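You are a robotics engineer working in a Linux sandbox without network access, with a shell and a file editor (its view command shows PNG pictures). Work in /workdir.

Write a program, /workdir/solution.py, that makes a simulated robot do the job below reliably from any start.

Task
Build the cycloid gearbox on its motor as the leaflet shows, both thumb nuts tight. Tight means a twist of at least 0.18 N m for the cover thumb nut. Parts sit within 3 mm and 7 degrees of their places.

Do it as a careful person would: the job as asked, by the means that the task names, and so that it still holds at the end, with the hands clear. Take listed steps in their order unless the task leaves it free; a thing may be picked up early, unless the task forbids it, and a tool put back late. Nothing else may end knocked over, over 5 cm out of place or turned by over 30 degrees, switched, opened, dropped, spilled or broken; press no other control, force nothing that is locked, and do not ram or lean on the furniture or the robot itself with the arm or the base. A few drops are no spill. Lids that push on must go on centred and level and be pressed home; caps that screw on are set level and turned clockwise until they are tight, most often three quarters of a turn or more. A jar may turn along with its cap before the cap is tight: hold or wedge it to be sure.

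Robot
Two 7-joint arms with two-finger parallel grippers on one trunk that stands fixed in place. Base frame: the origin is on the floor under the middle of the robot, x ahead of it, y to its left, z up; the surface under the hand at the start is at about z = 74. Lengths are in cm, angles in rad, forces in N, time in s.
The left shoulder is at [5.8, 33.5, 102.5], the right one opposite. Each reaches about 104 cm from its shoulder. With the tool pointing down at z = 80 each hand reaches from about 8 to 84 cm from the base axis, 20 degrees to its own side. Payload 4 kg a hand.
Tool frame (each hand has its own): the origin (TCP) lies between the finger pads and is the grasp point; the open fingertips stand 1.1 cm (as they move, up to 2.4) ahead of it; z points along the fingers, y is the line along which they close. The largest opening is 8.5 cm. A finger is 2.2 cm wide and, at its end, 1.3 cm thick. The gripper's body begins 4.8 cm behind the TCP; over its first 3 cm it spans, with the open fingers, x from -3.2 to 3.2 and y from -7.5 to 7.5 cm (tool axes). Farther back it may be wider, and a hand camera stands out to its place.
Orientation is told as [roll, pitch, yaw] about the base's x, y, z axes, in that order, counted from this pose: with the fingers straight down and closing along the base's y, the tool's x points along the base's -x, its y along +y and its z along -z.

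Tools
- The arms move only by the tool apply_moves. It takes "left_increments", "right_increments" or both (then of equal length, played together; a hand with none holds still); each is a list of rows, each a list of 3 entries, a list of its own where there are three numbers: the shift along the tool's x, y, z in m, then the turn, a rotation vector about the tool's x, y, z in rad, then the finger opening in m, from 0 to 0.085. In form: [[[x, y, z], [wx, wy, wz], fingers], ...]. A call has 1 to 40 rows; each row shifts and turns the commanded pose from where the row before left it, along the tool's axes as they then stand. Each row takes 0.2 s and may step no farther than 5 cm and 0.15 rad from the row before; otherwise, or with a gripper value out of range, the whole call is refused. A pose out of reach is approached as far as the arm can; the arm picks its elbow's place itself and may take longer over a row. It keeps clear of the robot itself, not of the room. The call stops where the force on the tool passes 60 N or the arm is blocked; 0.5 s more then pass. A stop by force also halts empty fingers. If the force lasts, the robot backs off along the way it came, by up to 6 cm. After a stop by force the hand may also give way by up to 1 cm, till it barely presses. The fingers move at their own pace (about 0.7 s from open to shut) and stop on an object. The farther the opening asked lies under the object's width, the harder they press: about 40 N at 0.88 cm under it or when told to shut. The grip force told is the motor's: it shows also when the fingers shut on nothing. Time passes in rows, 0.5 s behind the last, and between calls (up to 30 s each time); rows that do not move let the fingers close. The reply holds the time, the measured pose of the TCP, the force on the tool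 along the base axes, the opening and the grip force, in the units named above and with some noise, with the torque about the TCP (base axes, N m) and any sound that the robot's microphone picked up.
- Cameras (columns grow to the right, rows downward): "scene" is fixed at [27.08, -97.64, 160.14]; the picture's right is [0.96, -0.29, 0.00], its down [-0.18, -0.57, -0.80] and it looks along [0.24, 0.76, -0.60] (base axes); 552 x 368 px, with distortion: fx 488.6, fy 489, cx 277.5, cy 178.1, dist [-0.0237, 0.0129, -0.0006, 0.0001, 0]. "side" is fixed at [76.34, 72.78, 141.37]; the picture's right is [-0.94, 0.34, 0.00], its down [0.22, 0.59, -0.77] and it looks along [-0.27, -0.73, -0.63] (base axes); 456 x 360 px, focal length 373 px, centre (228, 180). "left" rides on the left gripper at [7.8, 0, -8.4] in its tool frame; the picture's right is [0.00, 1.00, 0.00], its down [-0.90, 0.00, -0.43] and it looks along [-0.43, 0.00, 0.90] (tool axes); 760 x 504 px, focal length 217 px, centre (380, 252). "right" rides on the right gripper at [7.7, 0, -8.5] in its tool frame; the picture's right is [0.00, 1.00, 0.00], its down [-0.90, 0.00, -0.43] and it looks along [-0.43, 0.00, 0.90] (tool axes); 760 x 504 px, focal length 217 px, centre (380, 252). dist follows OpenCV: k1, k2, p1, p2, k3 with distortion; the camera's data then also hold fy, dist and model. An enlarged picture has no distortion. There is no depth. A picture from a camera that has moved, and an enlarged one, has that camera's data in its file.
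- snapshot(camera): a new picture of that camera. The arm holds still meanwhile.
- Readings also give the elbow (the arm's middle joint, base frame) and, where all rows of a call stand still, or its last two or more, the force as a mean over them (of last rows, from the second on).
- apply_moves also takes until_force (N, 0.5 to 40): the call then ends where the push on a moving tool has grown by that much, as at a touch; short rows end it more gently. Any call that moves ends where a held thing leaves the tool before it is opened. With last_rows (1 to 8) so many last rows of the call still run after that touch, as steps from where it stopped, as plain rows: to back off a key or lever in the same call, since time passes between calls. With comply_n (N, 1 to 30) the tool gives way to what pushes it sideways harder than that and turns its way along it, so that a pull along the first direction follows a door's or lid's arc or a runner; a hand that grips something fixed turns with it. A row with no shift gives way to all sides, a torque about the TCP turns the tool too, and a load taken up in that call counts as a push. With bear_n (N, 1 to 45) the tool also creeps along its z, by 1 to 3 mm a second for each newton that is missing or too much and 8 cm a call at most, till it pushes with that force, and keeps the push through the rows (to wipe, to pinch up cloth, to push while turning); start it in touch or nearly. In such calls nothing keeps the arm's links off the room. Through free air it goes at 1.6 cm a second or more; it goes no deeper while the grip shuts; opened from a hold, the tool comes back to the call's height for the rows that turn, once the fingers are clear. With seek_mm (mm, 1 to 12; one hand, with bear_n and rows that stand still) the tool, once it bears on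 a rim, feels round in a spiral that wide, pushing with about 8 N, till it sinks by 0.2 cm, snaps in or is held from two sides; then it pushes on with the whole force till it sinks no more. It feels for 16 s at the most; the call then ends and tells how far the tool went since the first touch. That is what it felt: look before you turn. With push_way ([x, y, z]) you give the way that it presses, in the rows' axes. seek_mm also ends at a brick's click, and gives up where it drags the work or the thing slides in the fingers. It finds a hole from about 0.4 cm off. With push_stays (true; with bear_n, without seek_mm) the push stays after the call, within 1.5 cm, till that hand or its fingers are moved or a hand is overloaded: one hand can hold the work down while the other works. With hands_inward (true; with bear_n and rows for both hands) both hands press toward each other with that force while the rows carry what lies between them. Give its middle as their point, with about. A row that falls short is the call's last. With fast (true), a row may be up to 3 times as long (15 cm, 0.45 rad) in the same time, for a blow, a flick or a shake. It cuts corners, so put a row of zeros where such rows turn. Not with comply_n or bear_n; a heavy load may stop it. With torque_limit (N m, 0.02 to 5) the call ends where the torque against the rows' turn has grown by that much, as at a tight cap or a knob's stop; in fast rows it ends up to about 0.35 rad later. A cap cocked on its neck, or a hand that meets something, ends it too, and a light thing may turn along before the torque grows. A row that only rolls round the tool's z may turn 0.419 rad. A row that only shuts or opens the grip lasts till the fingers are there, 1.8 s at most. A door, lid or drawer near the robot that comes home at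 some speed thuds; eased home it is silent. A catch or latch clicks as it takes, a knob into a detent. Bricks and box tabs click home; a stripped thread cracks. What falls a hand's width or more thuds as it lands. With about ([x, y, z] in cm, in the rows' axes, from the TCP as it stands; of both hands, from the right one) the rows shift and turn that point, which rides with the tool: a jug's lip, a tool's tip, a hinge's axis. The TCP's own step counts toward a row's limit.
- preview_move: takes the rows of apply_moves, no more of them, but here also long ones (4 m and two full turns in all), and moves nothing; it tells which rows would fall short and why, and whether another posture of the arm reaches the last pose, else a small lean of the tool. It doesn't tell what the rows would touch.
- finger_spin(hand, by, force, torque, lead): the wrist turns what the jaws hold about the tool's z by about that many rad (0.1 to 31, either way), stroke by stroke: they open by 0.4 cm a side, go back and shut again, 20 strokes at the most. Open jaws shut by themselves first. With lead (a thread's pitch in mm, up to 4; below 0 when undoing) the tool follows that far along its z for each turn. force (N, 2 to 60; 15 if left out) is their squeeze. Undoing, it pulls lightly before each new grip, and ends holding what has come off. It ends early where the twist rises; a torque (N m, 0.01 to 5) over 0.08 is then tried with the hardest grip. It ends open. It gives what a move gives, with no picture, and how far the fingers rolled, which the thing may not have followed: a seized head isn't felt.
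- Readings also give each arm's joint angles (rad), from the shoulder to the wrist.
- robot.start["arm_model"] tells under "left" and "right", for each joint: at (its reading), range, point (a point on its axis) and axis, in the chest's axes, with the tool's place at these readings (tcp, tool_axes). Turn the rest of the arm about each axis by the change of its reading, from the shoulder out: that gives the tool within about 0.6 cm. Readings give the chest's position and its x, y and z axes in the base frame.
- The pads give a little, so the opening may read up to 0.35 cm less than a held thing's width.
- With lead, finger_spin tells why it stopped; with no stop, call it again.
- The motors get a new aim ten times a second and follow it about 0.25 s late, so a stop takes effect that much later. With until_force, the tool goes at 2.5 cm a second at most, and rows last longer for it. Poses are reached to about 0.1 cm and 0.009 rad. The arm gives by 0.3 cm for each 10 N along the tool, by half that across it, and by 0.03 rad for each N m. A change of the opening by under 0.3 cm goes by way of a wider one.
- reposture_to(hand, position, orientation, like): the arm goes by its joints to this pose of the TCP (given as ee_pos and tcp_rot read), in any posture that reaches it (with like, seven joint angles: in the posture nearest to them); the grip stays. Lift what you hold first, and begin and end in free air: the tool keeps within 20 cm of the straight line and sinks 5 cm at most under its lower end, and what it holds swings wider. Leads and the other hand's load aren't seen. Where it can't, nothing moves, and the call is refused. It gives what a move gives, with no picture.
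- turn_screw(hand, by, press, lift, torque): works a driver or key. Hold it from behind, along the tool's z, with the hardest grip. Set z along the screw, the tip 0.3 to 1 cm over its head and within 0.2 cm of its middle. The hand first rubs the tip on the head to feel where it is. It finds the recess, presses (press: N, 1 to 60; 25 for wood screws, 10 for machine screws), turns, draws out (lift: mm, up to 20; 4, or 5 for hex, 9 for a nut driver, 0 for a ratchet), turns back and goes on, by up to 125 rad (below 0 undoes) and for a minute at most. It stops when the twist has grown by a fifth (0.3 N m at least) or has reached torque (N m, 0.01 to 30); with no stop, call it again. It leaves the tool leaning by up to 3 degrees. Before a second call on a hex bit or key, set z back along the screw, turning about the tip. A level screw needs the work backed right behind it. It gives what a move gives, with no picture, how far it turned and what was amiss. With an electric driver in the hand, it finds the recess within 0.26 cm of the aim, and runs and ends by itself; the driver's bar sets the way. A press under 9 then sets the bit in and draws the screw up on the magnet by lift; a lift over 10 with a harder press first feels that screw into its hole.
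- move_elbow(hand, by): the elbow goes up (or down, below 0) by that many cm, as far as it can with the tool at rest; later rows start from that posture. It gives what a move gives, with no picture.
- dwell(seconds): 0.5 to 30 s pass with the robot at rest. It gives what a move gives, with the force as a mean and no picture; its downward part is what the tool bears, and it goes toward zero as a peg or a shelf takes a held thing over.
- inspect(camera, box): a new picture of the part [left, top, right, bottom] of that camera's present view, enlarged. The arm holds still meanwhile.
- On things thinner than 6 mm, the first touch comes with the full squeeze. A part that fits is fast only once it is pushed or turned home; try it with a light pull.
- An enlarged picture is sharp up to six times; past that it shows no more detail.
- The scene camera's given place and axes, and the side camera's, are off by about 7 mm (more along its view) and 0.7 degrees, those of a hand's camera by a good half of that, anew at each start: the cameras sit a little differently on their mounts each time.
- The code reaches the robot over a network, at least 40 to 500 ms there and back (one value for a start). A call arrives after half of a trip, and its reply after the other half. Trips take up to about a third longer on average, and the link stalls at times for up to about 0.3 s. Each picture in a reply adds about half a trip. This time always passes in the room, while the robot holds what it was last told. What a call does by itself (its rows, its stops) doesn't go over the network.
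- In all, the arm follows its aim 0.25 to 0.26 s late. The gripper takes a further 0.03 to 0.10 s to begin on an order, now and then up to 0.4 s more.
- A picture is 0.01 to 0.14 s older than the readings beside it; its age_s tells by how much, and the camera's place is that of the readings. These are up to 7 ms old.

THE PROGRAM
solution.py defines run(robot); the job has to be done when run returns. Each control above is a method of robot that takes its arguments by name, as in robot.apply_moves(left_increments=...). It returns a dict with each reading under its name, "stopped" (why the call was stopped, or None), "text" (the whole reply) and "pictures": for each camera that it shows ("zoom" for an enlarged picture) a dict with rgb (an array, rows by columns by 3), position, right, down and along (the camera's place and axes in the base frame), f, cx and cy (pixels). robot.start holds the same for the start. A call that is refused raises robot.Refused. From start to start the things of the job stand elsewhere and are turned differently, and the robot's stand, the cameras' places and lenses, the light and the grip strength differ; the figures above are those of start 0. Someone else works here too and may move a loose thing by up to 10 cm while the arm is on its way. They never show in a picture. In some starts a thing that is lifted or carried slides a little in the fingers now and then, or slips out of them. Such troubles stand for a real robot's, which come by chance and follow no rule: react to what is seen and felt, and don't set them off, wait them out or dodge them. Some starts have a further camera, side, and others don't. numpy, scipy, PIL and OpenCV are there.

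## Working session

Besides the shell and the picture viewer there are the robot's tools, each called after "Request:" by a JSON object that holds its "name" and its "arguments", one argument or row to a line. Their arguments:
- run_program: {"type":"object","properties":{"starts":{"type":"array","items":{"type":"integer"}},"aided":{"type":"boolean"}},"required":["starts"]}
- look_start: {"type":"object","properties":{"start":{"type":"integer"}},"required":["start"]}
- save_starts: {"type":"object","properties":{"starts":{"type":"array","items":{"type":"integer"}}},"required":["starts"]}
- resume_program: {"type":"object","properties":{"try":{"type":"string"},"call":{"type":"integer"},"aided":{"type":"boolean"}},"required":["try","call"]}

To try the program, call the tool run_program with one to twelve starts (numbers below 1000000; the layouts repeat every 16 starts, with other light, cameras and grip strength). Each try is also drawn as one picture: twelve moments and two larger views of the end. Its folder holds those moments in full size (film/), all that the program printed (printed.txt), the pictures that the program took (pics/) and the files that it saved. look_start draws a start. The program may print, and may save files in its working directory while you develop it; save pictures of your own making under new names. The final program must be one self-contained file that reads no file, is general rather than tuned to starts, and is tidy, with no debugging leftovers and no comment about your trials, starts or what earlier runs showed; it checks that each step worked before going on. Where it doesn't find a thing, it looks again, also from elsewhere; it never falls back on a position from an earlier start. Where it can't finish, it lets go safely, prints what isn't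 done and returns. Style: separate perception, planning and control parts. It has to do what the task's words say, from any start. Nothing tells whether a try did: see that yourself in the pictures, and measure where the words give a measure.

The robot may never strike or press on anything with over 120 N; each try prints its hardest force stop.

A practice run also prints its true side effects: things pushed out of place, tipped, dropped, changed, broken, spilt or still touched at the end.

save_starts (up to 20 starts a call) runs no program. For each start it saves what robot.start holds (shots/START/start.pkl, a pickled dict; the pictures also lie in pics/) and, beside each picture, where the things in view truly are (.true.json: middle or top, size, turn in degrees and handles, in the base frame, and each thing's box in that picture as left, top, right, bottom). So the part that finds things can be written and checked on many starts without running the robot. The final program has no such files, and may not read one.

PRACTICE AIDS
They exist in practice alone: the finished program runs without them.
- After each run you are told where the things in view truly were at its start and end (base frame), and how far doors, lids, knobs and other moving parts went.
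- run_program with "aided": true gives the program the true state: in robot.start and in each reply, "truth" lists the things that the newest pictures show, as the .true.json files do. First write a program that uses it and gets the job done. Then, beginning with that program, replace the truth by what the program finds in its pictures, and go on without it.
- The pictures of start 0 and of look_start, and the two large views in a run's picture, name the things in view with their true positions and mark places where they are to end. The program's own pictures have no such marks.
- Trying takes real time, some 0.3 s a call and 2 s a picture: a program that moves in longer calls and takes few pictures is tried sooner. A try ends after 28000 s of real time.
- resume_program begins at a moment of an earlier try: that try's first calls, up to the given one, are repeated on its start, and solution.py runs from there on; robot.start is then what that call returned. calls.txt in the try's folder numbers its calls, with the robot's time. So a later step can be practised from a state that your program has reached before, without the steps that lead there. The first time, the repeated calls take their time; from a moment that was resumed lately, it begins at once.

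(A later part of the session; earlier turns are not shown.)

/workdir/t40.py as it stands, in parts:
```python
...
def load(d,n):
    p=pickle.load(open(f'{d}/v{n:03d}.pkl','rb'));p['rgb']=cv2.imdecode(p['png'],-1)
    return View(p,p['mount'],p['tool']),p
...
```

Request:
{"name": "run_program", "arguments": {
  "starts": [48,49,50,51,52,53,54,55,56,57,58,59]
}}

```text
start 48: the program ran to its end; ended at 1487 s after 542 calls; force stops 0; side effects: none; picture: runs/036_start48/film.png
truly, at the start (base frame, cm): yellow cam middle [71.2, -3.4, 74.6], turned -17.0 degrees; orange lobed disc middle [55.8, 7.6, 74.5], turned -151.0 degrees; green cam middle [44.6, -10.2, 74.6], turned -2.0 degrees; blue lobed disc middle [49.3, 23.2, 74.5], turned -172.0 degrees; ring roller middle [46.0, -24.9, 76.9], turned -71.0 degrees; ring roller middle [47.3, -28.9, 76.9], turned -71.0 degrees; ring roller middle [48.6, -32.9, 76.9], turned -71.0 degrees; ring roller middle [50.0, -36.9, 76.9], turned -71.0 degrees; ring roller middle [50.7, -23.3, 76.9], turned -71.0 degrees; ring roller middle [52.0, -27.3, 76.9], turned -71.0 degrees; ring roller middle [53.4, -31.3, 76.9], turned -71.0 degrees; ring roller middle [54.7, -35.3, 76.9], turned -71.0 degrees; output flange middle [59.8, 38.6, 76.9], turned 89.0 degrees; ball bearing middle [64.2, -19.1, 74.5], turned -109.0 degrees; gearbox cover middle [76.2, -24.8, 74.9], turned 56.0 degrees; cover thumb nut middle [55.9, 21.9, 74.7], turned 172.0 degrees
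truly, at the end (base frame, cm): yellow cam middle [58.4, -6.2, 80.8], turned -90.0 degrees; orange lobed disc middle [58.5, -6.1, 80.9], turned -141.0 degrees; green cam middle [58.4, -5.8, 82.1], turned -91.0 degrees; blue lobed disc middle [58.3, -5.8, 82.1], turned 168.0 degrees; ring roller middle [58.4, -2.7, 81.5], turned -19.0 degrees; ring roller middle [56.1, -3.6, 81.5], turned -37.0 degrees; ring roller middle [58.4, -9.3, 81.5], turned 11.0 degrees; ring roller middle [56.1, -8.4, 81.5], turned -108.0 degrees; ring roller middle [60.7, -3.6, 81.5], turned -139.0 degrees; ring roller middle [61.7, -6.0, 81.5], turned 33.0 degrees; ring roller middle [60.8, -8.3, 81.5], turned -6.0 degrees; ring roller middle [55.1, -6.0, 81.5], turned -41.0 degrees; output flange middle [58.4, -6.0, 83.6], turned 63.0 degrees; ball bearing middle [58.4, -6.0, 83.9], turned -139.0 degrees; gearbox cover middle [58.4, -6.1, 84.8], turned 90.0 degrees; cover thumb nut middle [58.4, -12.4, 85.4], turned 97.0 degrees
The gearbox is built and both thumb nuts are tight.

start 49: the program ran to its end; ended at 1280 s after 460 calls; force stops 0; side effects: none; picture: runs/036_start49/film.png
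truly, at the start (base frame, cm): yellow cam middle [51.0, -11.7, 74.6], turned 139.0 degrees; orange lobed disc middle [71.5, 15.8, 74.5], turned 155.0 degrees; green cam middle [77.4, -2.2, 74.6], turned -152.0 degrees; blue lobed disc middle [60.5, 15.9, 74.5], turned 8.0 degrees; ring roller middle [53.1, -30.5, 76.9], turned -89.0 degrees; ring roller middle [53.2, -34.7, 76.9], turned -89.0 degrees; ring roller middle [53.3, -38.9, 76.9], turned -89.0 degrees; ring roller middle [53.4, -43.1, 76.9], turned -89.0 degrees; ring roller middle [58.1, -30.4, 76.9], turned -89.0 degrees; ring roller middle [58.2, -34.6, 76.9], turned -89.0 degrees; ring roller middle [58.3, -38.8, 76.9], turned -89.0 degrees; ring roller middle [58.4, -43.0, 76.9], turned -89.0 degrees; output flange middle [73.2, 32.6, 76.9], turned 92.0 degrees; ball bearing middle [59.9, 4.3, 74.5], turned -154.0 degrees; gearbox cover middle [73.3, -35.3, 74.9], turned -128.0 degrees; cover thumb nut middle [83.4, 0.2, 74.7], turned -132.0 degrees
truly, at the end (base frame, cm): yellow cam middle [63.4, -11.2, 80.8], turned -90.0 degrees; orange lobed disc middle [63.4, -11.2, 80.9], turned 117.0 degrees; green cam middle [63.4, -10.8, 82.1], turned -90.0 degrees; blue lobed disc middle [63.5, -10.8, 82.1], turned 13.0 degrees; ring roller middle [65.7, -8.7, 81.5], turned -59.0 degrees; ring roller middle [63.4, -7.7, 81.5], turned 166.0 degrees; ring roller middle [61.1, -8.6, 81.5], turned -104.0 degrees; ring roller middle [60.1, -11.0, 81.5], turned -6.0 degrees; ring roller middle [66.7, -11.0, 81.5], turned -111.0 degrees; ring roller middle [65.7, -13.3, 81.5], turned -104.0 degrees; ring roller middle [63.4, -14.3, 81.5], turned -88.0 degrees; ring roller middle [61.1, -13.3, 81.5],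 turned -81.0 degrees; output flange middle [63.4, -11.0, 83.6], turned 13.0 degrees; ball bearing middle [63.4, -11.0, 83.9], turned 155.0 degrees; gearbox cover middle [63.4, -11.0, 84.8], turned -90.0 degrees; cover thumb nut middle [63.4, -17.4, 85.4], turned 102.0 degrees
The gearbox is built and both thumb nuts are tight.

start 50: the program ran to its end; ended at 1468 s after 473 calls; force stops 0; side effects: none; picture: runs/036_start50/film.png
truly, at the start (base frame, cm): yellow cam middle [80.4, 38.9, 74.6], turned 68.0 degrees; orange lobed disc middle [70.3, 34.2, 74.5], turned 24.0 degrees; green cam middle [50.8, 25.4, 74.6], turned -2.0 degrees; blue lobed disc middle [54.8, 15.2, 74.5], turned -73.0 degrees; ring roller middle [63.3, -17.8, 76.9], turned -87.0 degrees; ring roller middle [63.5, -22.0, 76.9], turned -87.0 degrees; ring roller middle [63.7, -26.2, 76.9], turned -87.0 degrees; ring roller middle [63.9, -30.4, 76.9], turned -87.0 degrees; ring roller middle [68.3, -17.6, 76.9], turned -87.0 degrees; ring roller middle [68.5, -21.8, 76.9], turned -87.0 degrees; ring roller middle [68.7, -26.0, 76.9], turned -87.0 degrees; ring roller middle [68.9, -30.2, 76.9], turned -87.0 degrees; output flange middle [54.5, 45.1, 76.9], turned -119.0 degrees; ball bearing middle [66.1, 20.2, 74.5], turned 101.0 degrees; gearbox cover middle [74.8, 0.6, 74.9], turned -85.0 degrees; cover thumb nut middle [52.1, 5.3, 74.7], turned 165.0 degrees
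truly, at the end (base frame, cm): yellow cam middle [63.4, -1.2, 80.8], turned -90.0 degrees; orange lobed disc middle [63.4, -1.1, 80.9], turned -39.0 degrees; green cam middle [63.4, -0.8, 82.1], turned -90.0 degrees; blue lobed disc middle [63.4, -0.9, 82.1], turned -90.0 degrees; ring roller middle [66.7, -1.0, 81.5], turned -49.0 degrees; ring roller middle [63.4, 2.3, 81.5], turned 175.0 degrees; ring roller middle [61.0, 1.3, 81.5], turned -94.0 degrees; ring roller middle [60.1, -1.0, 81.5], turned -65.0 degrees; ring roller middle [65.7, 1.4, 81.5], turned -102.0 degrees; ring roller middle [65.7, -3.3, 81.5], turned -98.0 degrees; ring roller middle [63.4, -4.3, 81.5], turned -72.0 degrees; ring roller middle [61.1, -3.3, 81.5], turned -133.0 degrees; output flange middle [63.4, -1.0, 83.6], turned 167.0 degrees; ball bearing middle [63.4, -1.0, 83.9], turned 79.0 degrees; gearbox cover middle [63.5, -1.0, 84.8], turned -90.0 degrees; cover thumb nut middle [63.4, -7.4, 85.4], turned 124.0 degrees
The gearbox is built and both thumb nuts are tight.

start 51: the program ran to its end; ended at 1326 s after 439 calls; force stops 0; side effects: none; picture: runs/036_start51/film.png
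truly, at the start (base frame, cm): yellow cam middle [54.3, 41.8, 74.6], turned -121.0 degrees; orange lobed disc middle [90.8, 28.5, 74.5], turned 2.0 degrees; green cam middle [56.8, -7.1, 74.6], turned -89.0 degrees; blue lobed disc middle [51.6, 13.7, 74.5], turned 44.0 degrees; ring roller middle [56.0, -15.5, 76.9], turned -87.0 degrees; ring roller middle [56.2, -19.7, 76.9], turned -87.0 degrees; ring roller middle [56.4, -23.9, 76.9], turned -87.0 degrees; ring roller middle [56.6, -28.1, 76.9], turned -87.0 degrees; ring roller middle [61.0, -15.3, 76.9], turned -87.0 degrees; ring roller middle [61.2, -19.5, 76.9], turned -87.0 degrees; ring roller middle [61.4, -23.7, 76.9], turned -87.0 degrees; ring roller middle [61.6, -27.9, 76.9], turned -87.0 degrees; output flange middle [70.3, 16.5, 76.9], turned -5.0 degrees; ball bearing middle [75.8, -0.2, 74.5], turned 51.0 degrees; gearbox cover middle [77.6, -15.5, 74.9], turned 77.0 degrees; cover thumb nut middle [72.3, 28.3, 74.7], turned -19.0 degrees
truly, at the end (base frame, cm): yellow cam middle [63.4, 3.8, 80.8], turned -90.0 degrees; orange lobed disc middle [63.3, 3.9, 80.9], turned -38.0 degrees; green cam middle [63.4, 4.2, 82.1], turned -90.0 degrees; blue lobed disc middle [63.5, 4.3, 82.1], turned 14.0 degrees; ring roller middle [66.7, 4.0, 81.5], turned -72.0 degrees; ring roller middle [65.8, 1.7, 81.5], turned -42.0 degrees; ring roller middle [63.4, 0.7, 81.5], turned -87.0 degrees; ring roller middle [61.1, 1.7, 81.5], turned -126.0 degrees; ring roller middle [65.8, 6.3, 81.5], turned -162.0 degrees; ring roller middle [63.4, 7.3, 81.5], turned -140.0 degrees; ring roller middle [61.1, 6.4, 81.5], turned -94.0 degrees; ring roller middle [60.1, 4.0, 81.5], turned -58.0 degrees; output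 flange middle [63.4, 4.1, 83.6], turned 13.0 degrees; ball bearing middle [63.4, 4.1, 83.9], turned 99.0 degrees; gearbox cover middle [63.4, 4.1, 84.8], turned 90.0 degrees; cover thumb nut middle [63.4, 10.4, 85.4], turned -106.0 degrees
The gearbox is built and both thumb nuts are tight.

start 52: the program ran to its end; ended at 1259 s after 437 calls; force stops 0; side effects: none; picture: runs/036_start52/film.png
truly, at the start (base frame, cm): yellow cam middle [73.2, -4.5, 74.6], turned 26.0 degrees; orange lobed disc middle [51.5, -14.8, 74.5], turned -118.0 degrees; green cam middle [69.9, -22.8, 74.6], turned -50.0 degrees; blue lobed disc middle [61.1, 18.8, 74.5], turned 134.0 degrees; ring roller middle [51.5, -23.6, 76.9], turned -89.0 degrees; ring roller middle [51.5, -27.8, 76.9], turned -89.0 degrees; ring roller middle [51.6, -32.0, 76.9], turned -89.0 degrees; ring roller middle [51.7, -36.2, 76.9], turned -89.0 degrees; ring roller middle [56.5, -23.6, 76.9], turned -89.0 degrees; ring roller middle [56.5, -27.8, 76.9], turned -89.0 degrees; ring roller middle [56.6, -32.0, 76.9], turned -89.0 degrees; ring roller middle [56.7, -36.2, 76.9], turned -89.0 degrees; output flange middle [63.7, 3.5, 76.9], turned -47.0 degrees; ball bearing middle [54.8, -0.5, 74.5], turned 8.0 degrees; gearbox cover middle [79.2, -35.3, 74.9], turned 18.0 degrees; cover thumb nut middle [74.0, 27.0, 74.7], turned -35.0 degrees
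truly, at the end (base frame, cm): yellow cam middle [63.4, -11.2, 80.8], turned -92.0 degrees; orange lobed disc middle [63.4, -11.0, 80.9], turned -89.0 degrees; green cam middle [63.4, -10.8, 82.1], turned -89.0 degrees; blue lobed disc middle [63.3, -10.7, 82.1], turned 115.0 degrees; ring roller middle [65.7, -8.6, 81.5], turned -59.0 degrees; ring roller middle [63.4, -7.7, 81.5], turned 166.0 degrees; ring roller middle [61.1, -8.6, 81.5], turned -103.0 degrees; ring roller middle [60.1, -11.0, 81.5], turned -14.0 degrees; ring roller middle [66.7, -11.0, 81.5], turned -112.0 degrees; ring roller middle [65.7, -13.4, 81.5], turned -97.0 degrees; ring roller middle [63.4, -14.3, 81.5], turned -89.0 degrees; ring roller middle [61.0, -13.3, 81.5], turned -82.0 degrees; output flange middle [63.4, -11.0, 83.6], turned -143.0 degrees; ball bearing middle [63.4, -11.0, 83.9], turned -100.0 degrees; gearbox cover middle [63.4, -10.9, 84.8], turned 90.0 degrees; cover thumb nut middle [63.4, -4.6, 85.4], turned -106.0 degrees
The gearbox is built and both thumb nuts are tight.

start 53: the program ran to its end; ended at 1305 s after 469 calls; force stops 0; side effects: none; picture: runs/036_start53/film.png
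truly, at the start (base frame, cm): yellow cam middle [79.6, 24.3, 74.6], turned -90.0 degrees; orange lobed disc middle [55.3, 16.1, 74.5], turned 106.0 degrees; green cam middle [76.8, 13.6, 74.6], turned 143.0 degrees; blue lobed disc middle [67.2, 14.6, 74.5], turned -59.0 degrees; ring roller middle [61.1, -30.2, 76.9], turned -94.0 degrees; ring roller middle [60.8, -34.4, 76.9], turned -94.0 degrees; ring roller middle [60.5, -38.6, 76.9], turned -94.0 degrees; ring roller middle [60.2, -42.8, 76.9], turned -94.0 degrees; ring roller middle [66.1, -30.6, 76.9], turned -94.0 degrees; ring roller middle [65.8, -34.8, 76.9], turned -94.0 degrees; ring roller middle [65.5, -39.0, 76.9], turned -94.0 degrees; ring roller middle [65.2, -43.1, 76.9], turned -94.0 degrees; output flange middle [58.5, 0.8, 76.9], turned 49.0 degrees; ball bearing middle [71.6, 22.4, 74.5], turned 19.0 degrees; gearbox cover middle [76.6, -8.9, 74.9], turned 67.0 degrees; cover thumb nut middle [73.5, 5.7, 74.7], turned -43.0 degrees
truly, at the end (base frame, cm): yellow cam middle [63.4, -11.2, 80.8], turned -90.0 degrees; orange lobed disc middle [63.5, -11.3, 80.9], turned 115.0 degrees; green cam middle [63.4, -10.8, 82.1], turned -90.0 degrees; blue lobed disc middle [63.4, -10.9, 82.1], turned -90.0 degrees; ring roller middle [65.8, -8.7, 81.5], turned -64.0 degrees; ring roller middle [63.4, -7.7, 81.5], turned -27.0 degrees; ring roller middle [63.4, -14.3, 81.5], turned -94.0 degrees; ring roller middle [61.0, -13.4, 81.5], turned -79.0 degrees; ring roller middle [66.7, -11.0, 81.5], turned -117.0 degrees; ring roller middle [65.8, -13.3, 81.5], turned -110.0 degrees; ring roller middle [61.0, -8.6, 81.5], turned -117.0 degrees; ring roller middle [60.1, -11.0, 81.5], turned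 -20.0 degrees; output flange middle [63.4, -10.9, 83.6], turned 64.0 degrees; ball bearing middle [63.4, -10.9, 83.9], turned -62.0 degrees; gearbox cover middle [63.4, -10.9, 84.8], turned 90.0 degrees; cover thumb nut middle [63.4, -17.4, 85.4], turned -120.0 degrees
The gearbox is built and both thumb nuts are tight.

start 54: the program ran to its end; ended at 758 s after 361 calls; force stops 0; side effects: none; picture: runs/036_start54/film.png
truly, at the start (base frame, cm): yellow cam middle [49.3, -6.2, 74.6], turned -84.0 degrees; orange lobed disc middle [67.4, 24.2, 74.5], turned 110.0 degrees; green cam middle [75.1, -9.8, 74.6], turned 122.0 degrees; blue lobed disc middle [56.2, 28.8, 74.5], turned -137.0 degrees; ring roller middle [50.6, -22.4, 76.9], turned -55.0 degrees; ring roller middle [53.0, -25.9, 76.9], turned -55.0 degrees; ring roller middle [55.5, -29.3, 76.9], turned -55.0 degrees; ring roller middle [57.9, -32.7, 76.9], turned -55.0 degrees; ring roller middle [54.7, -19.6, 76.9], turned -55.0 degrees; ring roller middle [57.1, -23.0, 76.9], turned -55.0 degrees; ring roller middle [59.6, -26.4, 76.9], turned -55.0 degrees; ring roller middle [62.0, -29.8, 76.9], turned -55.0 degrees; output flange middle [55.3, 10.6, 76.9], turned -40.0 degrees; ball bearing middle [73.8, 13.3, 74.5], turned 140.0 degrees; gearbox cover middle [74.4, -28.6, 74.9], turned -122.0 degrees; cover thumb nut middle [81.3, -16.0, 74.7], turned -91.0 degrees
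truly, at the end (base frame, cm): yellow cam middle [63.4, -11.2, 80.8], turned -94.0 degrees; orange lobed disc middle [63.3, -11.3, 80.9], turned 65.0 degrees; green cam middle [79.5, -14.2, 75.2], turned 6.0 degrees; blue lobed disc middle [62.9, 4.7, 74.5], turned 98.0 degrees; ring roller middle [50.6, -22.4, 76.9], turned -55.0 degrees; ring roller middle [53.0, -25.9, 76.9], turned -55.0 degrees; ring roller middle [55.5, -29.3, 76.9], turned -55.0 degrees; ring roller middle [57.9, -32.7, 76.9], turned -55.0 degrees; ring roller middle [54.7, -19.6, 76.9], turned -55.0 degrees; ring roller middle [57.1, -23.0, 76.9], turned -55.0 degrees; ring roller middle [59.6, -26.4, 76.9], turned -55.0 degrees; ring roller middle [62.0, -29.8, 76.9], turned -55.0 degrees; output flange middle [55.3, 10.6, 76.9], turned -40.0 degrees; ball bearing middle [73.8, 13.3, 74.5], turned 140.0 degrees; gearbox cover middle [74.4, -28.6, 74.9], turned -122.0 degrees; cover thumb nut middle [68.7, -40.7, 74.7], turned -41.0 degrees
Stopped: the green cam could not be fitted: the green cam cannot be taken as it lies. Not done: green cam, blue disc, roller, roller, roller, roller, roller, roller, roller, roller, flange, bearing, cover, thumb nut, thumb nut.

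start 55: the program ran to its end; ended at 1299 s after 448 calls; force stops 0; side effects: none; picture: runs/036_start55/film.png
truly, at the start (base frame, cm): yellow cam middle [57.9, 24.3, 74.6], turned 51.0 degrees; orange lobed disc middle [74.2, 23.8, 74.5], turned -164.0 degrees; green cam middle [66.1, -28.2, 74.6], turned 117.0 degrees; blue lobed disc middle [87.5, 10.4, 74.5], turned 170.0 degrees; ring roller middle [58.5, -39.3, 76.9], turned -63.0 degrees; ring roller middle [60.4, -43.0, 76.9], turned -63.0 degrees; ring roller middle [62.3, -46.8, 76.9], turned -63.0 degrees; ring roller middle [64.2, -50.5, 76.9], turned -63.0 degrees; ring roller middle [63.0, -37.0, 76.9], turned -63.0 degrees; ring roller middle [64.9, -40.8, 76.9], turned -63.0 degrees; ring roller middle [66.8, -44.5, 76.9], turned -63.0 degrees; ring roller middle [68.6, -48.3, 76.9], turned -63.0 degrees; output flange middle [54.7, -21.0, 76.9], turned -92.0 degrees; ball bearing middle [64.6, 14.8, 74.5], turned -2.0 degrees; gearbox cover middle [83.1, -6.6, 74.9], turned 118.0 degrees; cover thumb nut middle [66.3, 4.0, 74.7], turned -86.0 degrees
truly, at the end (base frame, cm): yellow cam middle [68.4, -16.2, 80.8], turned -92.0 degrees; orange lobed disc middle [68.5, -16.2, 80.9], turned 167.0 degrees; green cam middle [68.4, -15.8, 82.1], turned -88.0 degrees; blue lobed disc middle [68.3, -15.8, 82.1], turned 167.0 degrees; ring roller middle [70.8, -18.3, 81.5], turned 4.0 degrees; ring roller middle [68.4, -12.7, 81.5], turned -85.0 degrees; ring roller middle [66.1, -13.7, 81.5], turned -3.0 degrees; ring roller middle [65.1, -16.0, 81.5], turned 12.0 degrees; ring roller middle [71.7, -16.0, 81.5], turned -10.0 degrees; ring roller middle [70.7,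 -13.6, 81.5], turned -63.0 degrees; ring roller middle [68.4, -19.3, 81.5], turned 19.0 degrees; ring roller middle [66.0, -18.3, 81.5], turned -56.0 degrees; output flange middle [68.4, -16.1, 83.6], turned -38.0 degrees; ball bearing middle [68.4, -16.0, 83.9], turned -46.0 degrees; gearbox cover middle [68.4, -16.0, 84.8], turned 90.0 degrees; cover thumb nut middle [68.4, -22.4, 85.4], turned -141.0 degrees
The gearbox is built and both thumb nuts are tight.

start 56: the program ran to its end; ended at 727 s after 361 calls; force stops 0; side effects: none; picture: runs/036_start56/film.png
truly, at the start (base frame, cm): yellow cam middle [71.4, -18.4, 74.6], turned -104.0 degrees; orange lobed disc middle [69.3, -9.3, 74.5], turned -42.0 degrees; green cam middle [46.5, -5.8, 74.6], turned 23.0 degrees; blue lobed disc middle [54.6, -4.4, 74.5], turned 56.0 degrees; ring roller middle [48.8, -26.5, 76.9], turned -105.0 degrees; ring roller middle [47.7, -30.5, 76.9], turned -105.0 degrees; ring roller middle [46.6, -34.6, 76.9], turned -105.0 degrees; ring roller middle [45.6, -38.7, 76.9], turned -105.0 degrees; ring roller middle [53.6, -27.8, 76.9], turned -105.0 degrees; ring roller middle [52.6, -31.8, 76.9], turned -105.0 degrees; ring roller middle [51.5, -35.9, 76.9], turned -105.0 degrees; ring roller middle [50.4, -39.9, 76.9], turned -105.0 degrees; output flange middle [62.0, 19.7, 76.9], turned 160.0 degrees; ball bearing middle [69.5, 1.4, 74.5], turned -1.0 degrees; gearbox cover middle [69.6, -39.9, 74.9], turned -132.0 degrees; cover thumb nut middle [46.8, 7.0, 74.7], turned 127.0 degrees
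truly, at the end (base frame, cm): yellow cam middle [58.4, -16.2, 80.8], turned -92.0 degrees; orange lobed disc middle [58.3, -16.2, 80.9], turned 12.0 degrees; green cam middle [58.4, -15.8, 82.1], turned -90.0 degrees; blue lobed disc middle [58.3, -15.9, 82.1], turned -141.0 degrees; ring roller middle [60.7, -13.7, 81.5], turned -68.0 degrees; ring roller middle [58.4, -12.7, 81.5], turned 173.0 degrees; ring roller middle [56.1, -13.6, 81.5], turned -113.0 degrees; ring roller middle [55.1, -16.0, 81.5], turned -37.0 degrees; ring roller middle [61.7, -16.0, 81.5], turned -113.0 degrees; ring roller middle [60.7, -18.4, 81.5], turned -112.0 degrees; ring roller middle [58.4, -19.3, 81.5], turned -97.0 degrees; ring roller middle [56.0, -18.4, 81.5], turned -98.0 degrees; output flange middle [67.0, 11.6, 75.9], turned -118.0 degrees; ball bearing middle [69.5, 1.4, 74.5], turned -1.0 degrees; gearbox cover middle [69.6, -39.9, 74.9], turned -132.0 degrees; cover thumb nut middle [46.8, 7.0, 74.7], turned 127.0 degrees
Stopped: the flange could not be fitted: the flange cannot be taken as it lies. Not done: flange, bearing, cover, thumb nut, thumb nut.

start 57: the program ran to its end; ended at 1849 s after 578 calls; force stops 0; side effects: none; picture: runs/036_start57/film.png
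truly, at the start (base frame, cm): yellow cam middle [71.6, -17.1, 74.6], turned -112.0 degrees; orange lobed disc middle [60.5, 13.7, 74.5], turned 94.0 degrees; green cam middle [80.4, -20.8, 74.6], turned -149.0 degrees; blue lobed disc middle [54.4, 0.8, 74.5], turned 40.0 degrees; ring roller middle [58.3, -26.0, 76.9], turned -77.0 degrees; ring roller middle [59.3, -30.1, 76.9], turned -77.0 degrees; ring roller middle [60.2, -34.1, 76.9], turned -77.0 degrees; ring roller middle [61.2, -38.2, 76.9], turned -77.0 degrees; ring roller middle [63.2, -24.8, 76.9], turned -77.0 degrees; ring roller middle [64.1, -28.9, 76.9], turned -77.0 degrees; ring roller middle [65.1, -33.0, 76.9], turned -77.0 degrees; ring roller middle [66.0, -37.1, 76.9], turned -77.0 degrees; output flange middle [71.1, -2.3, 76.9], turned 139.0 degrees; ball bearing middle [83.3, 19.6, 74.5], turned 81.0 degrees; gearbox cover middle [82.2, -35.1, 74.9], turned -96.0 degrees; cover thumb nut middle [83.8, -10.5, 74.7], turned -172.0 degrees
truly, at the end (base frame, cm): yellow cam middle [63.4, -11.2, 80.8], turned -90.0 degrees; orange lobed disc middle [63.4, -11.3, 80.9], turned 64.0 degrees; green cam middle [63.4, -10.8, 82.1], turned -93.0 degrees; blue lobed disc middle [63.5, -10.8, 82.1], turned 13.0 degrees; ring roller middle [65.7, -8.7, 81.5], turned -70.0 degrees; ring roller middle [63.4, -7.7, 81.5], turned 141.0 degrees; ring roller middle [61.1, -8.7, 81.5], turned -145.0 degrees; ring roller middle [60.1, -11.0, 81.5], turned 6.0 degrees; ring roller middle [66.7, -11.0, 81.5], turned -115.0 degrees; ring roller middle [65.7, -13.3, 81.5], turned -108.0 degrees; ring roller middle [63.4, -14.3, 81.5], turned -114.0 degrees; ring roller middle [61.0, -13.4, 81.5],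 turned -69.0 degrees; output flange middle [63.4, -11.0, 83.6], turned 116.0 degrees; ball bearing middle [63.4, -11.1, 83.9], turned 108.0 degrees; gearbox cover middle [63.4, -11.1, 84.8], turned -90.0 degrees; cover thumb nut middle [63.4, -17.4, 85.4], turned 145.0 degrees
The gearbox is built and both thumb nuts are tight.

start 58: the program ran to its end; ended at 1220 s after 441 calls; force stops 0; side effects: none; picture: runs/036_start58/film.png
truly, at the start (base frame, cm): yellow cam middle [61.4, 4.4, 74.6], turned 55.0 degrees; orange lobed disc middle [53.3, 25.5, 74.5], turned -165.0 degrees; green cam middle [75.0, -2.7, 74.6], turned -154.0 degrees; blue lobed disc middle [52.2, 7.7, 74.5], turned -9.0 degrees; ring roller middle [54.2, -26.5, 76.9], turned -103.0 degrees; ring roller middle [53.2, -30.6, 76.9], turned -103.0 degrees; ring roller middle [52.3, -34.7, 76.9], turned -103.0 degrees; ring roller middle [51.4, -38.8, 76.9], turned -103.0 degrees; ring roller middle [59.0, -27.6, 76.9], turned -103.0 degrees; ring roller middle [58.1, -31.7, 76.9], turned -103.0 degrees; ring roller middle [57.2, -35.8, 76.9], turned -103.0 degrees; ring roller middle [56.3, -39.9, 76.9], turned -103.0 degrees; output flange middle [48.4, -6.4, 76.9], turned 14.0 degrees; ball bearing middle [69.8, 14.6, 74.5], turned 39.0 degrees; gearbox cover middle [71.4, -24.8, 74.9], turned 92.0 degrees; cover thumb nut middle [62.0, 36.3, 74.7], turned 4.0 degrees
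truly, at the end (base frame, cm): yellow cam middle [58.4, -6.2, 80.8], turned -90.0 degrees; orange lobed disc middle [58.5, -6.2, 80.9], turned 167.0 degrees; green cam middle [58.4, -5.8, 82.1], turned -93.0 degrees; blue lobed disc middle [58.5, -5.8, 82.1], turned 11.0 degrees; ring roller middle [60.7, -3.7, 81.5], turned -110.0 degrees; ring roller middle [58.4, -2.7, 81.5], turned -141.0 degrees; ring roller middle [56.1, -3.7, 81.5], turned -103.0 degrees; ring roller middle [55.1, -6.0, 81.5], turned -65.0 degrees; ring roller middle [61.7, -6.0, 81.5], turned -58.0 degrees; ring roller middle [60.7, -8.3, 81.5], turned -110.0 degrees; ring roller middle [58.4, -9.3, 81.5], turned -95.0 degrees; ring roller middle [56.0, -8.3, 81.5], turned -140.0 degrees; output flange middle [58.4, -6.0, 83.6], turned 63.0 degrees; ball bearing middle [58.5, -6.0, 83.9], turned 17.0 degrees; gearbox cover middle [58.5, -6.0, 84.8], turned 90.0 degrees; cover thumb nut middle [58.4, 0.4, 85.4], turned -82.0 degrees
The gearbox is built and both thumb nuts are tight.

start 59: the program ran to its end; ended at 1189 s after 360 calls; force stops 0; side effects: none; picture: runs/036_start59/film.png
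truly, at the start (base frame, cm): yellow cam middle [46.7, 13.4, 74.6], turned 124.0 degrees; orange lobed disc middle [53.7, 14.9, 74.5], turned -179.0 degrees; green cam middle [45.3, -11.8, 74.6], turned -168.0 degrees; blue lobed disc middle [58.9, 29.6, 74.5], turned -157.0 degrees; ring roller middle [54.1, -22.2, 76.9], turned -111.0 degrees; ring roller middle [52.6, -26.1, 76.9], turned -111.0 degrees; ring roller middle [51.1, -30.0, 76.9], turned -111.0 degrees; ring roller middle [49.6, -33.9, 76.9], turned -111.0 degrees; ring roller middle [58.8, -24.0, 76.9], turned -111.0 degrees; ring roller middle [57.3, -27.9, 76.9], turned -111.0 degrees; ring roller middle [55.8, -31.8, 76.9], turned -111.0 degrees; ring roller middle [54.2, -35.7, 76.9], turned -111.0 degrees; output flange middle [67.7, 10.3, 76.9], turned -62.0 degrees; ball bearing middle [68.3, -5.1, 74.5], turned -25.0 degrees; gearbox cover middle [71.2, -32.6, 74.9], turned 122.0 degrees; cover thumb nut middle [76.8, 2.3, 74.7], turned 79.0 degrees
truly, at the end (base frame, cm): yellow cam middle [58.4, -6.2, 80.8], turned -89.0 degrees; orange lobed disc middle [58.5, -6.2, 80.9], turned 167.0 degrees; green cam middle [58.4, -5.8, 82.1], turned -90.0 degrees; blue lobed disc middle [58.3, -5.8, 82.1], turned 167.0 degrees; ring roller middle [60.7, -3.7, 81.5], turned -104.0 degrees; ring roller middle [58.4, -2.7, 81.5], turned -21.0 degrees; ring roller middle [56.1, -3.6, 81.5], turned -104.0 degrees; ring roller middle [55.1, -6.0, 81.5], turned -82.0 degrees; ring roller middle [61.7, -6.0, 81.5], turned -66.0 degrees; ring roller middle [60.7, -8.4, 81.5], turned -104.0 degrees; ring roller middle [58.4, -9.3, 81.5], turned -89.0 degrees; ring roller middle [56.1, -8.3, 81.5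], turned -149.0 degrees; output flange middle [58.4, -6.0, 83.6], turned -90.0 degrees; ball bearing middle [58.4, -6.0, 83.9], turned -3.0 degrees; gearbox cover middle [58.3, -6.0, 84.8], turned 90.0 degrees; cover thumb nut middle [58.4, -12.4, 85.4], turned 16.0 degrees
The gearbox is built and both thumb nuts are tight.
```

```bash
cd /workdir; grep "TROUBLE\|GAVE" runs/036*/log.txt | sed 's/runs.036_start//; s/.log.txt//' | cut -c1-110; echo; grep -v "moved\|  tap" runs/036_start54/log.txt | awk -F'[][]' '$2>=85' | cut -c1-175 | head -90
```

```text
48:[306] TROUBLE the roller has slipped out of the fingers [56.17 -3.4  90.14] 0.0
50:[150] TROUBLE the blue disc does not go in [63.43 -0.75 85.11] 5.69
50:[391] TROUBLE the cover does not go in [63.75 -1.16 87.84] 4.3
51:[55] TROUBLE the yellow cam is not where it was [54.46 41.46 80.68] 3.4
54:[68] TROUBLE the orange disc is not where it was [67.62 24.94 80.07] 6.84
54:[136] TROUBLE the green cam has slid in the fingers [ 63.41 -10.94  87.46] 2.22
54:[150] TROUBLE the green cam has slipped out of the fingers [ 63.3  -10.84  87.91] 0.96
54:[236] TROUBLE the green cam did not come between the fingers [ 63.41 -10.94  84.1 ] 0.94
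54:[309] TROUBLE the green cam did not come between the fingers [ 63.49 -10.92  84.09] 0.96
54:[330] TROUBLE the green cam cannot be taken as it lies [ 68.51 -40.53  80.59] 3.95
54:[340] TROUBLE the green cam cannot be taken as it lies [ 73.51 -20.58  89.32] 8.51
54:[350] TROUBLE the green cam cannot be taken as it lies [ 73.55 -20.4   89.24] 8.52
54:[360] GAVE UP the green cam could not be fitted: the green cam cannot be taken as it lies
55:[92] TROUBLE the orange disc is not where it was [58.28  7.4  80.02] 6.86
56:[76] TROUBLE the orange disc has slid in the fingers [ 58.32 -15.95  85.11] 5.69
56:[277] TROUBLE the flange has slipped out of the fingers [60.05  5.94 81.95] 0.43
56:[306] TROUBLE the flange has slipped out of the fingers [ 58.66 -16.22  91.5 ] 0.34
56:[320] TROUBLE the flange could not be reached: the fingers met something [67.87 10.96 79.91] 2.84
56:[330] TROUBLE the flange cannot be taken as it lies [60.91  5.77 89.39] 8.52
56:[340] TROUBLE the flange cannot be taken as it lies [60.71  5.59 89.18] 8.5
56:[350] TROUBLE the flange cannot be taken as it lies [60.92  5.7  89.08] 8.53
56:[360] GAVE UP the flange could not be fitted: the flange cannot be taken as it lies
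57:[69] TROUBLE the orange disc is not where it was [60.43 13.8  80.09] 6.82
57:[322] TROUBLE the roller has slid in the fingers [61.01 -8.81 90.03] 1.02
57:[431] TROUBLE the bearing has slipped out of the fingers [ 63.4  -10.99  90.69] 2.15

[85] grip 5.7 39.6 [-0.1 -1.5  0.7] [-0.011 -0.003  0.083]
[88] down [ 0.097  0.019 -0.01 ] [-0.6  0.4  1.3]
[90] plan right [52.473  1.603 76.137] -2.17 [ 0. -0.  0.] None
[93] examine 32 orange disc 0.82 [52.696  1.429 73.935] -8.1
[93] plan right [52.571  1.513 76.122] -2.16 [ 0. -0.  0.] None
[96] grip 5.67 39.6 [ 1.  -0.4  0.3] [ 0.039  0.057 -0.022]
[99] hold 33 0.76 [ 0.005  0.048  0.    -0.     0.    -0.003] 5.67 abs [-0.056  0.188  2.166]
[111] fitted 34 orange disc 0.81 [ 0.216 -0.076  0.15 ] 0.6
[113] fitted 35 yellow cam 0.67 [ 0.213 -0.048 -0.   ] -3.6
[113] == step 2 355
[113] plan right [75.518 -9.615 76.821] -2.62 [ 0.05  -0.087  0.   ] (array([61.5,  3. ]), np.float64(0.0))
[115] examine 36 green cam 0.75 [75.093 -9.955 73.935] 121.4
[115] plan right [75.032 -9.992 76.756] -2.59 [ 0.052 -0.085  0.   ] (array([61.5,  3. ]), np.float64(0.0))
[120] grip 2.19 39.1 [ 0.8  0.  -0.3] [-0.012  0.002  0.014]
[123] down [ 0.041  0.016 -0.   ] [-1.3 -0.7 -0.2]
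[125] plan right [61.541  3.016 76.658] 2.62 [ 0. -0.  0.] None
[127] examine 37 green cam 0.75 [61.561  2.992 73.935] 150.7
[127] plan right [61.561  2.993 76.658] 2.63 [-0.  0.  0.] None
[133] grip 2.22 39.7 [0.1 0.  0.1] [0.019 0.027 0.052]
[136] hold 38 0.75 [-0.335  0.009 -0.     0.     0.     0.004] 2.22 abs [-0.339  0.042  2.775]
[136] TROUBLE the green cam has slid in the fingers [ 63.41 -10.94  87.46] 2.22
[139] down [ 0.045  0.182 -0.08 ] [-1.3  0.3  0.5]
[141] plan right [61.545  3.182 76.658] -2.09 [ 0. -0.  0.] None
[143] examine 39 green cam 0.74 [61.51   3.004 73.935] -119.7
[143] plan right [61.51   3.004 76.658] -2.09 [ 0. -0.  0.] None
[148] grip 2.18 39.2 [-0.1  0.4  0.2] [0.03  0.046 0.032]
[150] STOP stopped in row 12 (right hand): the held thing left the tool; the commanded pose is now the measured one 0.96 [ 63.3  -10.84  87.91]
[150] SOUND .01, 102.48]
[150] TROUBLE the green cam has slipped out of the fingers [ 63.3  -10.84  87.91] 0.96
[154] wide 40 green cam [array([61.8,  1.6, 76.2])] true []
[160] locate [41, 42, 43] green cam at [61.8  1.6 76.2] 0.76 (array([61.7 ,  1.8 , 74.54]), 0) true []
[160] plan right [61.702  1.801 76.658] -2.02 [ 0.  0. -0.] None
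[162] examine 44 green cam 0.72 [61.7    1.741 73.935] -97.3
[162] plan right [61.7    1.741 76.658] -2.05 [ 0. -0.  0.] None
[166] grip 2.19 40.1 [ 0.2  0.8 -0.1] [ 0.04   0.019 -0.068]
[169] hold 45 0.76 [ 0.045  0.11   0.     0.    -0.    -0.008] 2.19 abs [0.004 0.089 2.655]
[177] fitted 46 green cam 0.71 [-0.247 -0.005  1.2  ] -0.8
[177] == step 3 539
[177] plan left [56.185 28.882 76.122] 2.82 [ 0. -0.  0.] (array([52.5,  1.5]), np.float64(0.0))
[181] examine 47 blue disc 0.84 [56.239 28.855 73.95 ] -8.5
[181] plan left [56.294 28.994 76.137] 2.77 [-0. -0.  0.] (array([52.5,  1.5]), np.float64(0.0))
[186] grip 5.66 40.0 [-0.6 -0.4  0.8] [-0.004  0.006 -0.027]
[190] down [ 0.061 -0.045  0.01 ] [ 0.2 -0.1  1.4]
[192] plan right [52.711  1.444 76.137] -1.65 [ 0. -0.  0.] None
[195] examine 48 blue disc 0.85 [52.616  1.409 73.935] 21.4
[195] plan right [52.765  1.398 76.122] -1.65 [ 0. -0.  0.] None
[198] grip 5.7 40.2 [ 0.1 -0.1  0.4] [ 0.035 -0.048 -0.082]
[201] hold 49 0.72 [ 0.015  0.217  0.     0.    -0.    -0.   ] 5.7 abs [0.068 0.027 2.105]
[214] fitted 50 blue disc 0.83 [-0.192  0.     1.35 ] -0.1
[216] fitted 51 green cam 0.68 [-0.21  -0.017  1.2  ] 4.9
[216] == step 2 655
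[216] plan right [ 63.538 -11.035  83.672] -2.24 [ 0.  0. -0.] (array([63. ,  4.5]), np.float64(0.0))
[223] grip 5.68 40.0 [-1.7  2.   0.1] [-0.088  0.095  0.018]
[226] down [-0.072  0.066 -0.03 ] [0.5 0.1 0.5]
[228] plan right [ 63.404 -10.924  84.058] -2.53 [-0.  0.  0.] (array([52.5,  0. ]), np.float64(0.0))
[236] grip 0.94 0.1 [-0.5 -0.4 -1.1] [ 0.006 -0.016  0.042]
[236] TROUBLE the green cam did not come between the fingers [ 63.41 -10.94  84.1 ] 0.94
[240] wide 52 green cam [array([ 84.5, -19.2,  76.2])] true []
[246] locate [53, 54, 55] green cam at [ 84.5 -19.2  76.2] 0.78 (array([ 85.44, -19.68,  74.54]), 0) true []
[246] plan right [ 84.974 -19.67   76.899] 3.11 [-0.012 -0.4    0.   ] (array([ 72., -42.]), np.float64(0.0))
[248] examine 56 green cam 0.74 [ 85.431 -19.653  73.935] -50.7
[248] plan right [ 84.967 -19.648  76.899] 3.13 [-0.005 -0.4    0.   ] (array([ 72., -42.]), np.float64(0.0))
[251] grip 2.2 39.3 [0.5 0.3 0.9] [0.023 0.048 0.011]
[254] down [-0.07   0.095 -0.019] [0.  0.7 0. ]
[256] plan right [ 71.93  -41.905  76.658] -2.53 [ 0. -0.  0.] None
[258] examine 57 green cam 0.74 [ 71.923 -42.045  73.935] -45.4
[258] plan right [ 71.923 -42.045  76.658] -2.54 [-0. -0.  0.] None
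[262] grip 2.2 39.7 [ 0.8  0.2 -0.1] [-0.003 -0.035 -0.018]
[265] hold 58 0.75 [ 0.107  0.107 -0.    -0.     0.    -0.026] 2.2 abs [0.135 0.08  2.704]
[273] fitted 59 green cam 0.70 [-0.219  0.054  1.2  ] -2.1
[273] == step 3 825
[273] plan right [63.116  4.575 76.122] -1.62 [ 0. -0.  0.] None
[275] examine 60 blue disc 0.85 [62.988  4.586 73.935] 21.4
[275] plan right [63.138  4.575 76.122] -1.65 [-0. -0.  0.] None
[279] grip 5.69 39.0 [-0.4  0.2  0. ] [-0.018 -0.055  0.058]
[282] hold 61 0.78 [ 0.047  0.144 -0.     0.    -0.    -0.002] 5.69 abs [0.087 0.017 2.246]
[291] fitted 62 blue disc 0.83 [-0.241  0.08   1.35 ] -0.1
[293] fitted 63 green cam 0.66 [-0.201  0.045  1.2  ] -5.1
[293] == step 2 886
[293] plan right [ 63.618 -10.986  83.672] -2.25 [ 0.  0. -0.] (array([63. ,  4.5]), np.float64(0.0))
[298] grip 5.72 39.8 [-1.7  1.1 -0.3] [-0.088  0.046  0.068]
[301] down [-0.019  0.063 -0.03 ] [-0.1 -0.6  0.2]
[303] plan right [ 63.466 -10.932  84.058] -2.53 [-0.  0.  0.] (array([52.5,  0. ]), np.float64(0.0))
[309] grip 0.96 0.0 [ 0.7 -0.2  0.3] [0.024 0.012 0.032]
[309] TROUBLE the green cam did not come between the fingers [ 63.49 -10.92  84.09] 0.96
[313] wide 64 green cam [array([ 79.2, -14.2,  76.2])] true []
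[319] locate [65, 66, 67] green cam at [ 79.2 -14.2  76.2] 0.70 (array([ 79.56, -14.35,  75.14]), 102) true []
[319] plan right [ 80.979 -15.918  76.819] 2.44 [-0.257 -0.306  0.   ] (array([ 69. , -40.5]), np.float64(0.0))
[321] examine 68 thumb nut 0.72 [ 81.39  -16.177  73.935] 0.0
[321] plan right [ 81.045 -15.887  76.819] 2.44 [-0.257 -0.306  0.   ] (array([ 69. , -40.5]), np.float64(0.0))
```

```bash
cd /workdir && grep -v "moved\|  tap" runs/036_start56/log.txt | awk -F'[][]' '$2>=266' | cut -c1-175 | head -42; grep -v "moved" runs/036_start54/log.txt | awk -F'[][]' '($2>=201 && $2<=214) || ($2>=282 && $2<=291) || $2>=329 && $2<=341' | cut -c1-175; cat src/e_reach.py
```

```text
[268] fitted 62 roller 0.69 [ 0.008 -3.333 -1.   ] 157.5
[268] == step 12 716
[268] plan left [61.86  19.427 79.993] 2.7 [ 0. -0.  0.] (array([60.,  6.]), np.float64(0.0))
[271] examine 63 flange 0.72 [61.971 19.693 73.919] -0.0
[271] plan left [61.971 19.693 79.912] 2.79 [ 0.  0. -0.] (array([60.,  6.]), np.float64(0.0))
[275] grip 1.65 30.9 [ 0.2 -0.3  0.5] [ 0.019 -0.013  0.068]
[277] STOP stopped in row 8 (left hand): the held thing left the tool; the commanded pose is now the measured one 0.43 [60.05  5.94 81.95]
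[277] TROUBLE the flange has slipped out of the fingers [60.05  5.94 81.95] 0.43
[281] wide 64 flange [array([58.1, 20.6, 76.2])] true []
[287] locate [65, 66, 67] flange at [58.1 20.6 76.2] 0.71 (array([58.1 , 20.51, 75.78]), 114) true []
[287] plan left [56.471 22.472 76.561] 2.26 [-0.771 -0.637  0.   ] (array([48., 18.]), np.float64(0.0))
[291] grip 1.67 30.8 [0.1 0.1 0.2] [-0.011 -0.002  0.059]
[294] down [ 0.001 -0.045  0.363] [-0.4  0.  -0.3]
[296] plan right [48.001 17.955 79.912] -2.88 [ 0. -0.  0.] None
[299] examine 68 flange 0.75 [48.09  18.038 73.938] -0.0
[299] plan right [48.09  18.038 79.931] -2.79 [-0.  0.  0.] None
[304] grip 1.68 30.5 [ 0.  -0.7  1.4] [0.14  0.022 0.049]
[306] STOP stopped in row 16 (right hand): the held thing left the tool; the commanded pose is now the measured one 0.34 [ 58.66 -16.22  91.5 ]
[306] SOUND 0.0, 102.48]
[306] TROUBLE the flange has slipped out of the fingers [ 58.66 -16.22  91.5 ] 0.34
[310] wide 69 flange [array([67.2, 11.3, 76.2])] true []
[316] locate [70, 71, 72] flange at [67.2 11.3 76.2] 0.73 (array([67.23, 11.51, 75.8 ]), 114) true []
[316] plan left [67.796 11.083 77.248] 2.49 [ 0.061  0.079 -0.   ] (array([58.569,  3.521]), np.float64(1.41))
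[320] TROUBLE the flange could not be reached: the fingers met something [67.87 10.96 79.91] 2.84
[324] wide 73 flange [array([67.3, 11.4, 76.2])] true []
[330] locate [74, 75, 76] flange at [67.3 11.4 76.2] 0.72 (array([67.07, 11.6 , 75.78]), 114) true []
[330] TROUBLE the flange cannot be taken as it lies [60.91  5.77 89.39] 8.52
[334] wide 77 flange [array([67.3, 11.4, 76.2])] true []
[340] locate [78, 79, 80] flange at [67.3 11.4 76.2] 0.72 (array([67.09, 11.58, 75.76]), 114) true []
[340] TROUBLE the flange cannot be taken as it lies [60.71  5.59 89.18] 8.5
[344] wide 81 flange [array([67.3, 11.5, 76.2])] true []
[350] locate [82, 83, 84] flange at [67.3 11.5 76.2] 0.72 (array([67.09, 11.6 , 75.77]), 114) true []
[350] TROUBLE the flange cannot be taken as it lies [60.92  5.7  89.08] 8.53
[354] wide 85 flange [array([67.3, 11.4, 76.2])] true []
[360] locate [86, 87, 88] flange at [67.3 11.4 76.2] 0.72 (array([67.05, 11.59, 75.72]), 114) true []
[360] GAVE UP the flange could not be fitted: the flange cannot be taken as it lies
[201] hold 49 0.72 [ 0.015  0.217  0.     0.    -0.    -0.   ] 5.7 abs [0.068 0.027 2.105]
[203]   tap [-0.005  0.047] [0.001 0.057 1.02 ] [ 0.3 -1.4  0.9] [-0.002 -0.001 -0.002]
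[204]   tap [-0.025  0.007] [-0.059  0.137  1.08 ] [ 0.3  0.  -0.5] [-0.002 -0.001 -0.002]
[205]   tap [-0.025  0.007] [-0.109  0.027  1.03 ] [ 0.2 -0.4  0.2] [-0.002 -0.001 -0.002]
[206]   tap [-0.025  0.007] [-0.029 -0.023  0.97 ] [-0.1  0.7  0.4] [-0.002 -0.001 -0.002]
[207]   tap [-0.015  0.017] [-0.049  0.037  1.01 ] [-0.4 -0.1  0.3] [-0.002 -0.001 -0.002]
[208]   tap [0.015 0.017] [0.011 0.037 1.01 ] [0.6 0.4 0.6] [-0.002 -0.001 -0.002]
[209]   tap [ 0.015 -0.003] [ 0.031 -0.013  1.   ] [-0.3  0.6  0.7] [-0.002 -0.001 -0.002]
[210]   tap [-0.055 -0.013] [ 0.011 -0.033  0.07 ] [-0.5 -0.2  0. ] [-0.002 -0.001 -0.002]
[214] fitted 50 blue disc 0.83 [-0.192  0.     1.35 ] -0.1
[282] hold 61 0.78 [ 0.047  0.144 -0.     0.    -0.    -0.002] 5.69 abs [0.087 0.017 2.246]
[284]   tap [0.054 0.019] [0.184 0.063 0.97 ] [0.2 0.6 0.9] [0.002 0.002 0.001]
[285]   tap [0.054 0.019] [0.074 0.133 1.07 ] [-0.3 -0.2 -0.5] [0.002 0.002 0.001]
[286]   tap [0.064 0.009] [0.094 0.073 0.97 ] [ 0.9 -0.4 -0.4] [0.002 0.002 0.001]
[287]   tap [0.064 0.009] [0.074 0.033 0.02 ] [-1.1 -0.4  0.8] [0.002 0.002 0.001]
[291] fitted 62 blue disc 0.83 [-0.241  0.08   1.35 ] -0.1
[330] TROUBLE the green cam cannot be taken as it lies [ 68.51 -40.53  80.59] 3.95
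[334] wide 69 green cam [array([ 79.4, -14.3,  76.2])] true []
[340] locate [70, 71, 72] green cam at [ 79.4 -14.3  76.2] 0.72 (array([ 79.56, -14.33,  75.14]), 102) true []
[340] TROUBLE the green cam cannot be taken as it lies [ 73.51 -20.58  89.32] 8.51
# ======================================================================================
# Planning: what an arm reaches, and where the hand has room
# ======================================================================================

SIDES = {"right": -1, "left": 1}
WRIST_TO_TCP = 31.0
ARM_SPAN = 71.3


def tool_pose(position, yaw=0.0, tilt=(0, 0, 0)):
    """Fingers down, turned by `yaw` about the vertical, then tilted by the turn vector `tilt`."""
    return pose(position, turn(tilt) @ turn(yaw * UP) @ FINGERS_DOWN)


def tool_angles(tool):
    axis = np.cross(-UP, tool[:3, 2])
    tilt = unit(axis) * np.arccos(np.clip(-tool[2, 2], -1, 1))
    return yaw_of(turn(-tilt) @ tool[:3, :3] @ FINGERS_DOWN), tilt


def tilt_toward(direction, angle):
    """The tilt that makes the fingers point toward the level `direction`."""
    return angle * unit(np.cross(direction, UP))


class Reach:
    """The poses that one arm can take with its elbow up."""

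    def __init__(self, side, start):
        self.sign = SIDES[side]
        chest = pose(start["chest position"], np.array(start["chest axes"]).T)
        self.shoulder = carry(chest, start["arm_model"][side]["point"][1])

    def wrist(self, tool):
        return tool[:3, 3] - WRIST_TO_TCP * tool[:3, 2] - self.shoulder

    def bearing(self, point):
        return np.arctan2(*(point - self.shoulder)[1::-1])

    def middle_yaw(self, tool):
        """The hand's yaw with the last joint in the middle of its range."""
        return np.arctan2(*self.wrist(tool)[1::-1]) + self.sign * 3.0

    def roll(self, tool):
        """About how far the last joint is from the middle of its range."""
        return wrap(tool_angles(tool)[0] - self.middle_yaw(tool))

    def allows(self, tool, roll_limit=2.65):
        wrist = self.wrist(tool)
        span = norm(wrist)
        if not 30 < span < ARM_SPAN or abs(self.roll(tool)) > roll_limit:
            return False
        sag = np.arccos(np.clip((span ** 2 + 31.4 ** 2 - 42.1 ** 2) / (2 * span * 31.4), -1, 1))
        forearm = turn(sag * unit(np.cross(UP, wrist))) @ unit(wrist)
        return forearm @ tool[:3, 2] > np.cos(1.85)

    def drawn_in(self, tool):
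        """`tool`, drawn toward the shoulder as far as it must be to lie within reach."""
        wrist = self.wrist(tool)
        excess = norm(wrist[:2]) - np.sqrt(max((ARM_SPAN - 0.1) ** 2 - wrist[2] ** 2, 1.0))
        return shifted(tool, -max(0.0, excess) * unit(wrist * [1, 1, 0]))

    def vantages(self, point, spot, rolls=(0.0,), lean=(0, 0, 0)):
        """Poses within reach that have `point` at `spot` of the tool's frame; the least tilted first."""
        bearing = self.bearing(point)
        for tilt, roll in itertools.product(np.arange(0, 0.8, 0.05), rolls):
            tool = tool_pose((0, 0, 0), bearing + 3.0 * self.sign + roll, lean + tilt_toward(heading(bearing), tilt))
            tool = shifted(tool, point - carry(tool, spot))
            if self.allows(tool):
                yield tool

    def between(self, start, end, yaw, pace, turn_pace=0.14):
        """Poses from `start`, where the hand's yaw is `yaw`, to `end`; and its yaw there.

        The hand rolls the way round that the last joint has room for."""
        tilt, (new_yaw, new_tilt) = tool_angles(start)[1], tool_angles(end)
        if abs(wrap(new_yaw - yaw)) < 0.2:
            new_yaw = yaw + wrap(new_yaw - yaw)
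        else:
            new_yaw = self.middle_yaw(end) + self.roll(end)
        shift = end[:3, 3] - start[:3, 3]
        swing = np.hypot(new_yaw - yaw, norm(new_tilt - tilt)) * (1 + 0.3 * max(norm(tilt), norm(new_tilt)))
        count = max(1, int(np.ceil(max(norm(shift) / pace, swing / turn_pace))))
        return [tool_pose(start[:3, 3] + part * shift, yaw + part * (new_yaw - yaw), tilt + part * (new_tilt - tilt))
                for part in np.arange(1, count + 1) / count], new_yaw
```

```bash
cd /workdir && cat > mont.py <<'EOF'
import sys,pickle,cv2,numpy as np
def mont(items,cols=3,W=456,H=302,out='m.png'):
    ims=[]
    for r,n in items:
        p=pickle.load(open(f'runs/{r}/v{n:03d}.pkl','rb'));im=cv2.resize(cv2.imdecode(p['png'],-1)[...,::-1],(W,H),interpolation=cv2.INTER_AREA)
        cv2.putText(im,f'{r[-2:]}:{n}',(5,20),0,0.6,(0,0,255),2);ims.append(im)
    while len(ims)%cols: ims.append(0*ims[0])
    cv2.imwrite(out,np.vstack([np.hstack(ims[i:i+cols]) for i in range(0,len(ims),cols)]))
if __name__=='__main__':
    items=[];r=None
    for a in sys.argv[1:]:
        if '_' in a: r=a
        else: items.append((r,int(a)))
    mont(items)
EOF
python3 mont.py 036_start54 51 65 67 036_start56 $(grep locate runs/036_start56/log.txt | sed -n '2,3p' | sed 's/.*locate \[\([0-9, ]*\)\].*/\1/; s/,//g')
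```

```text
(no output)
```

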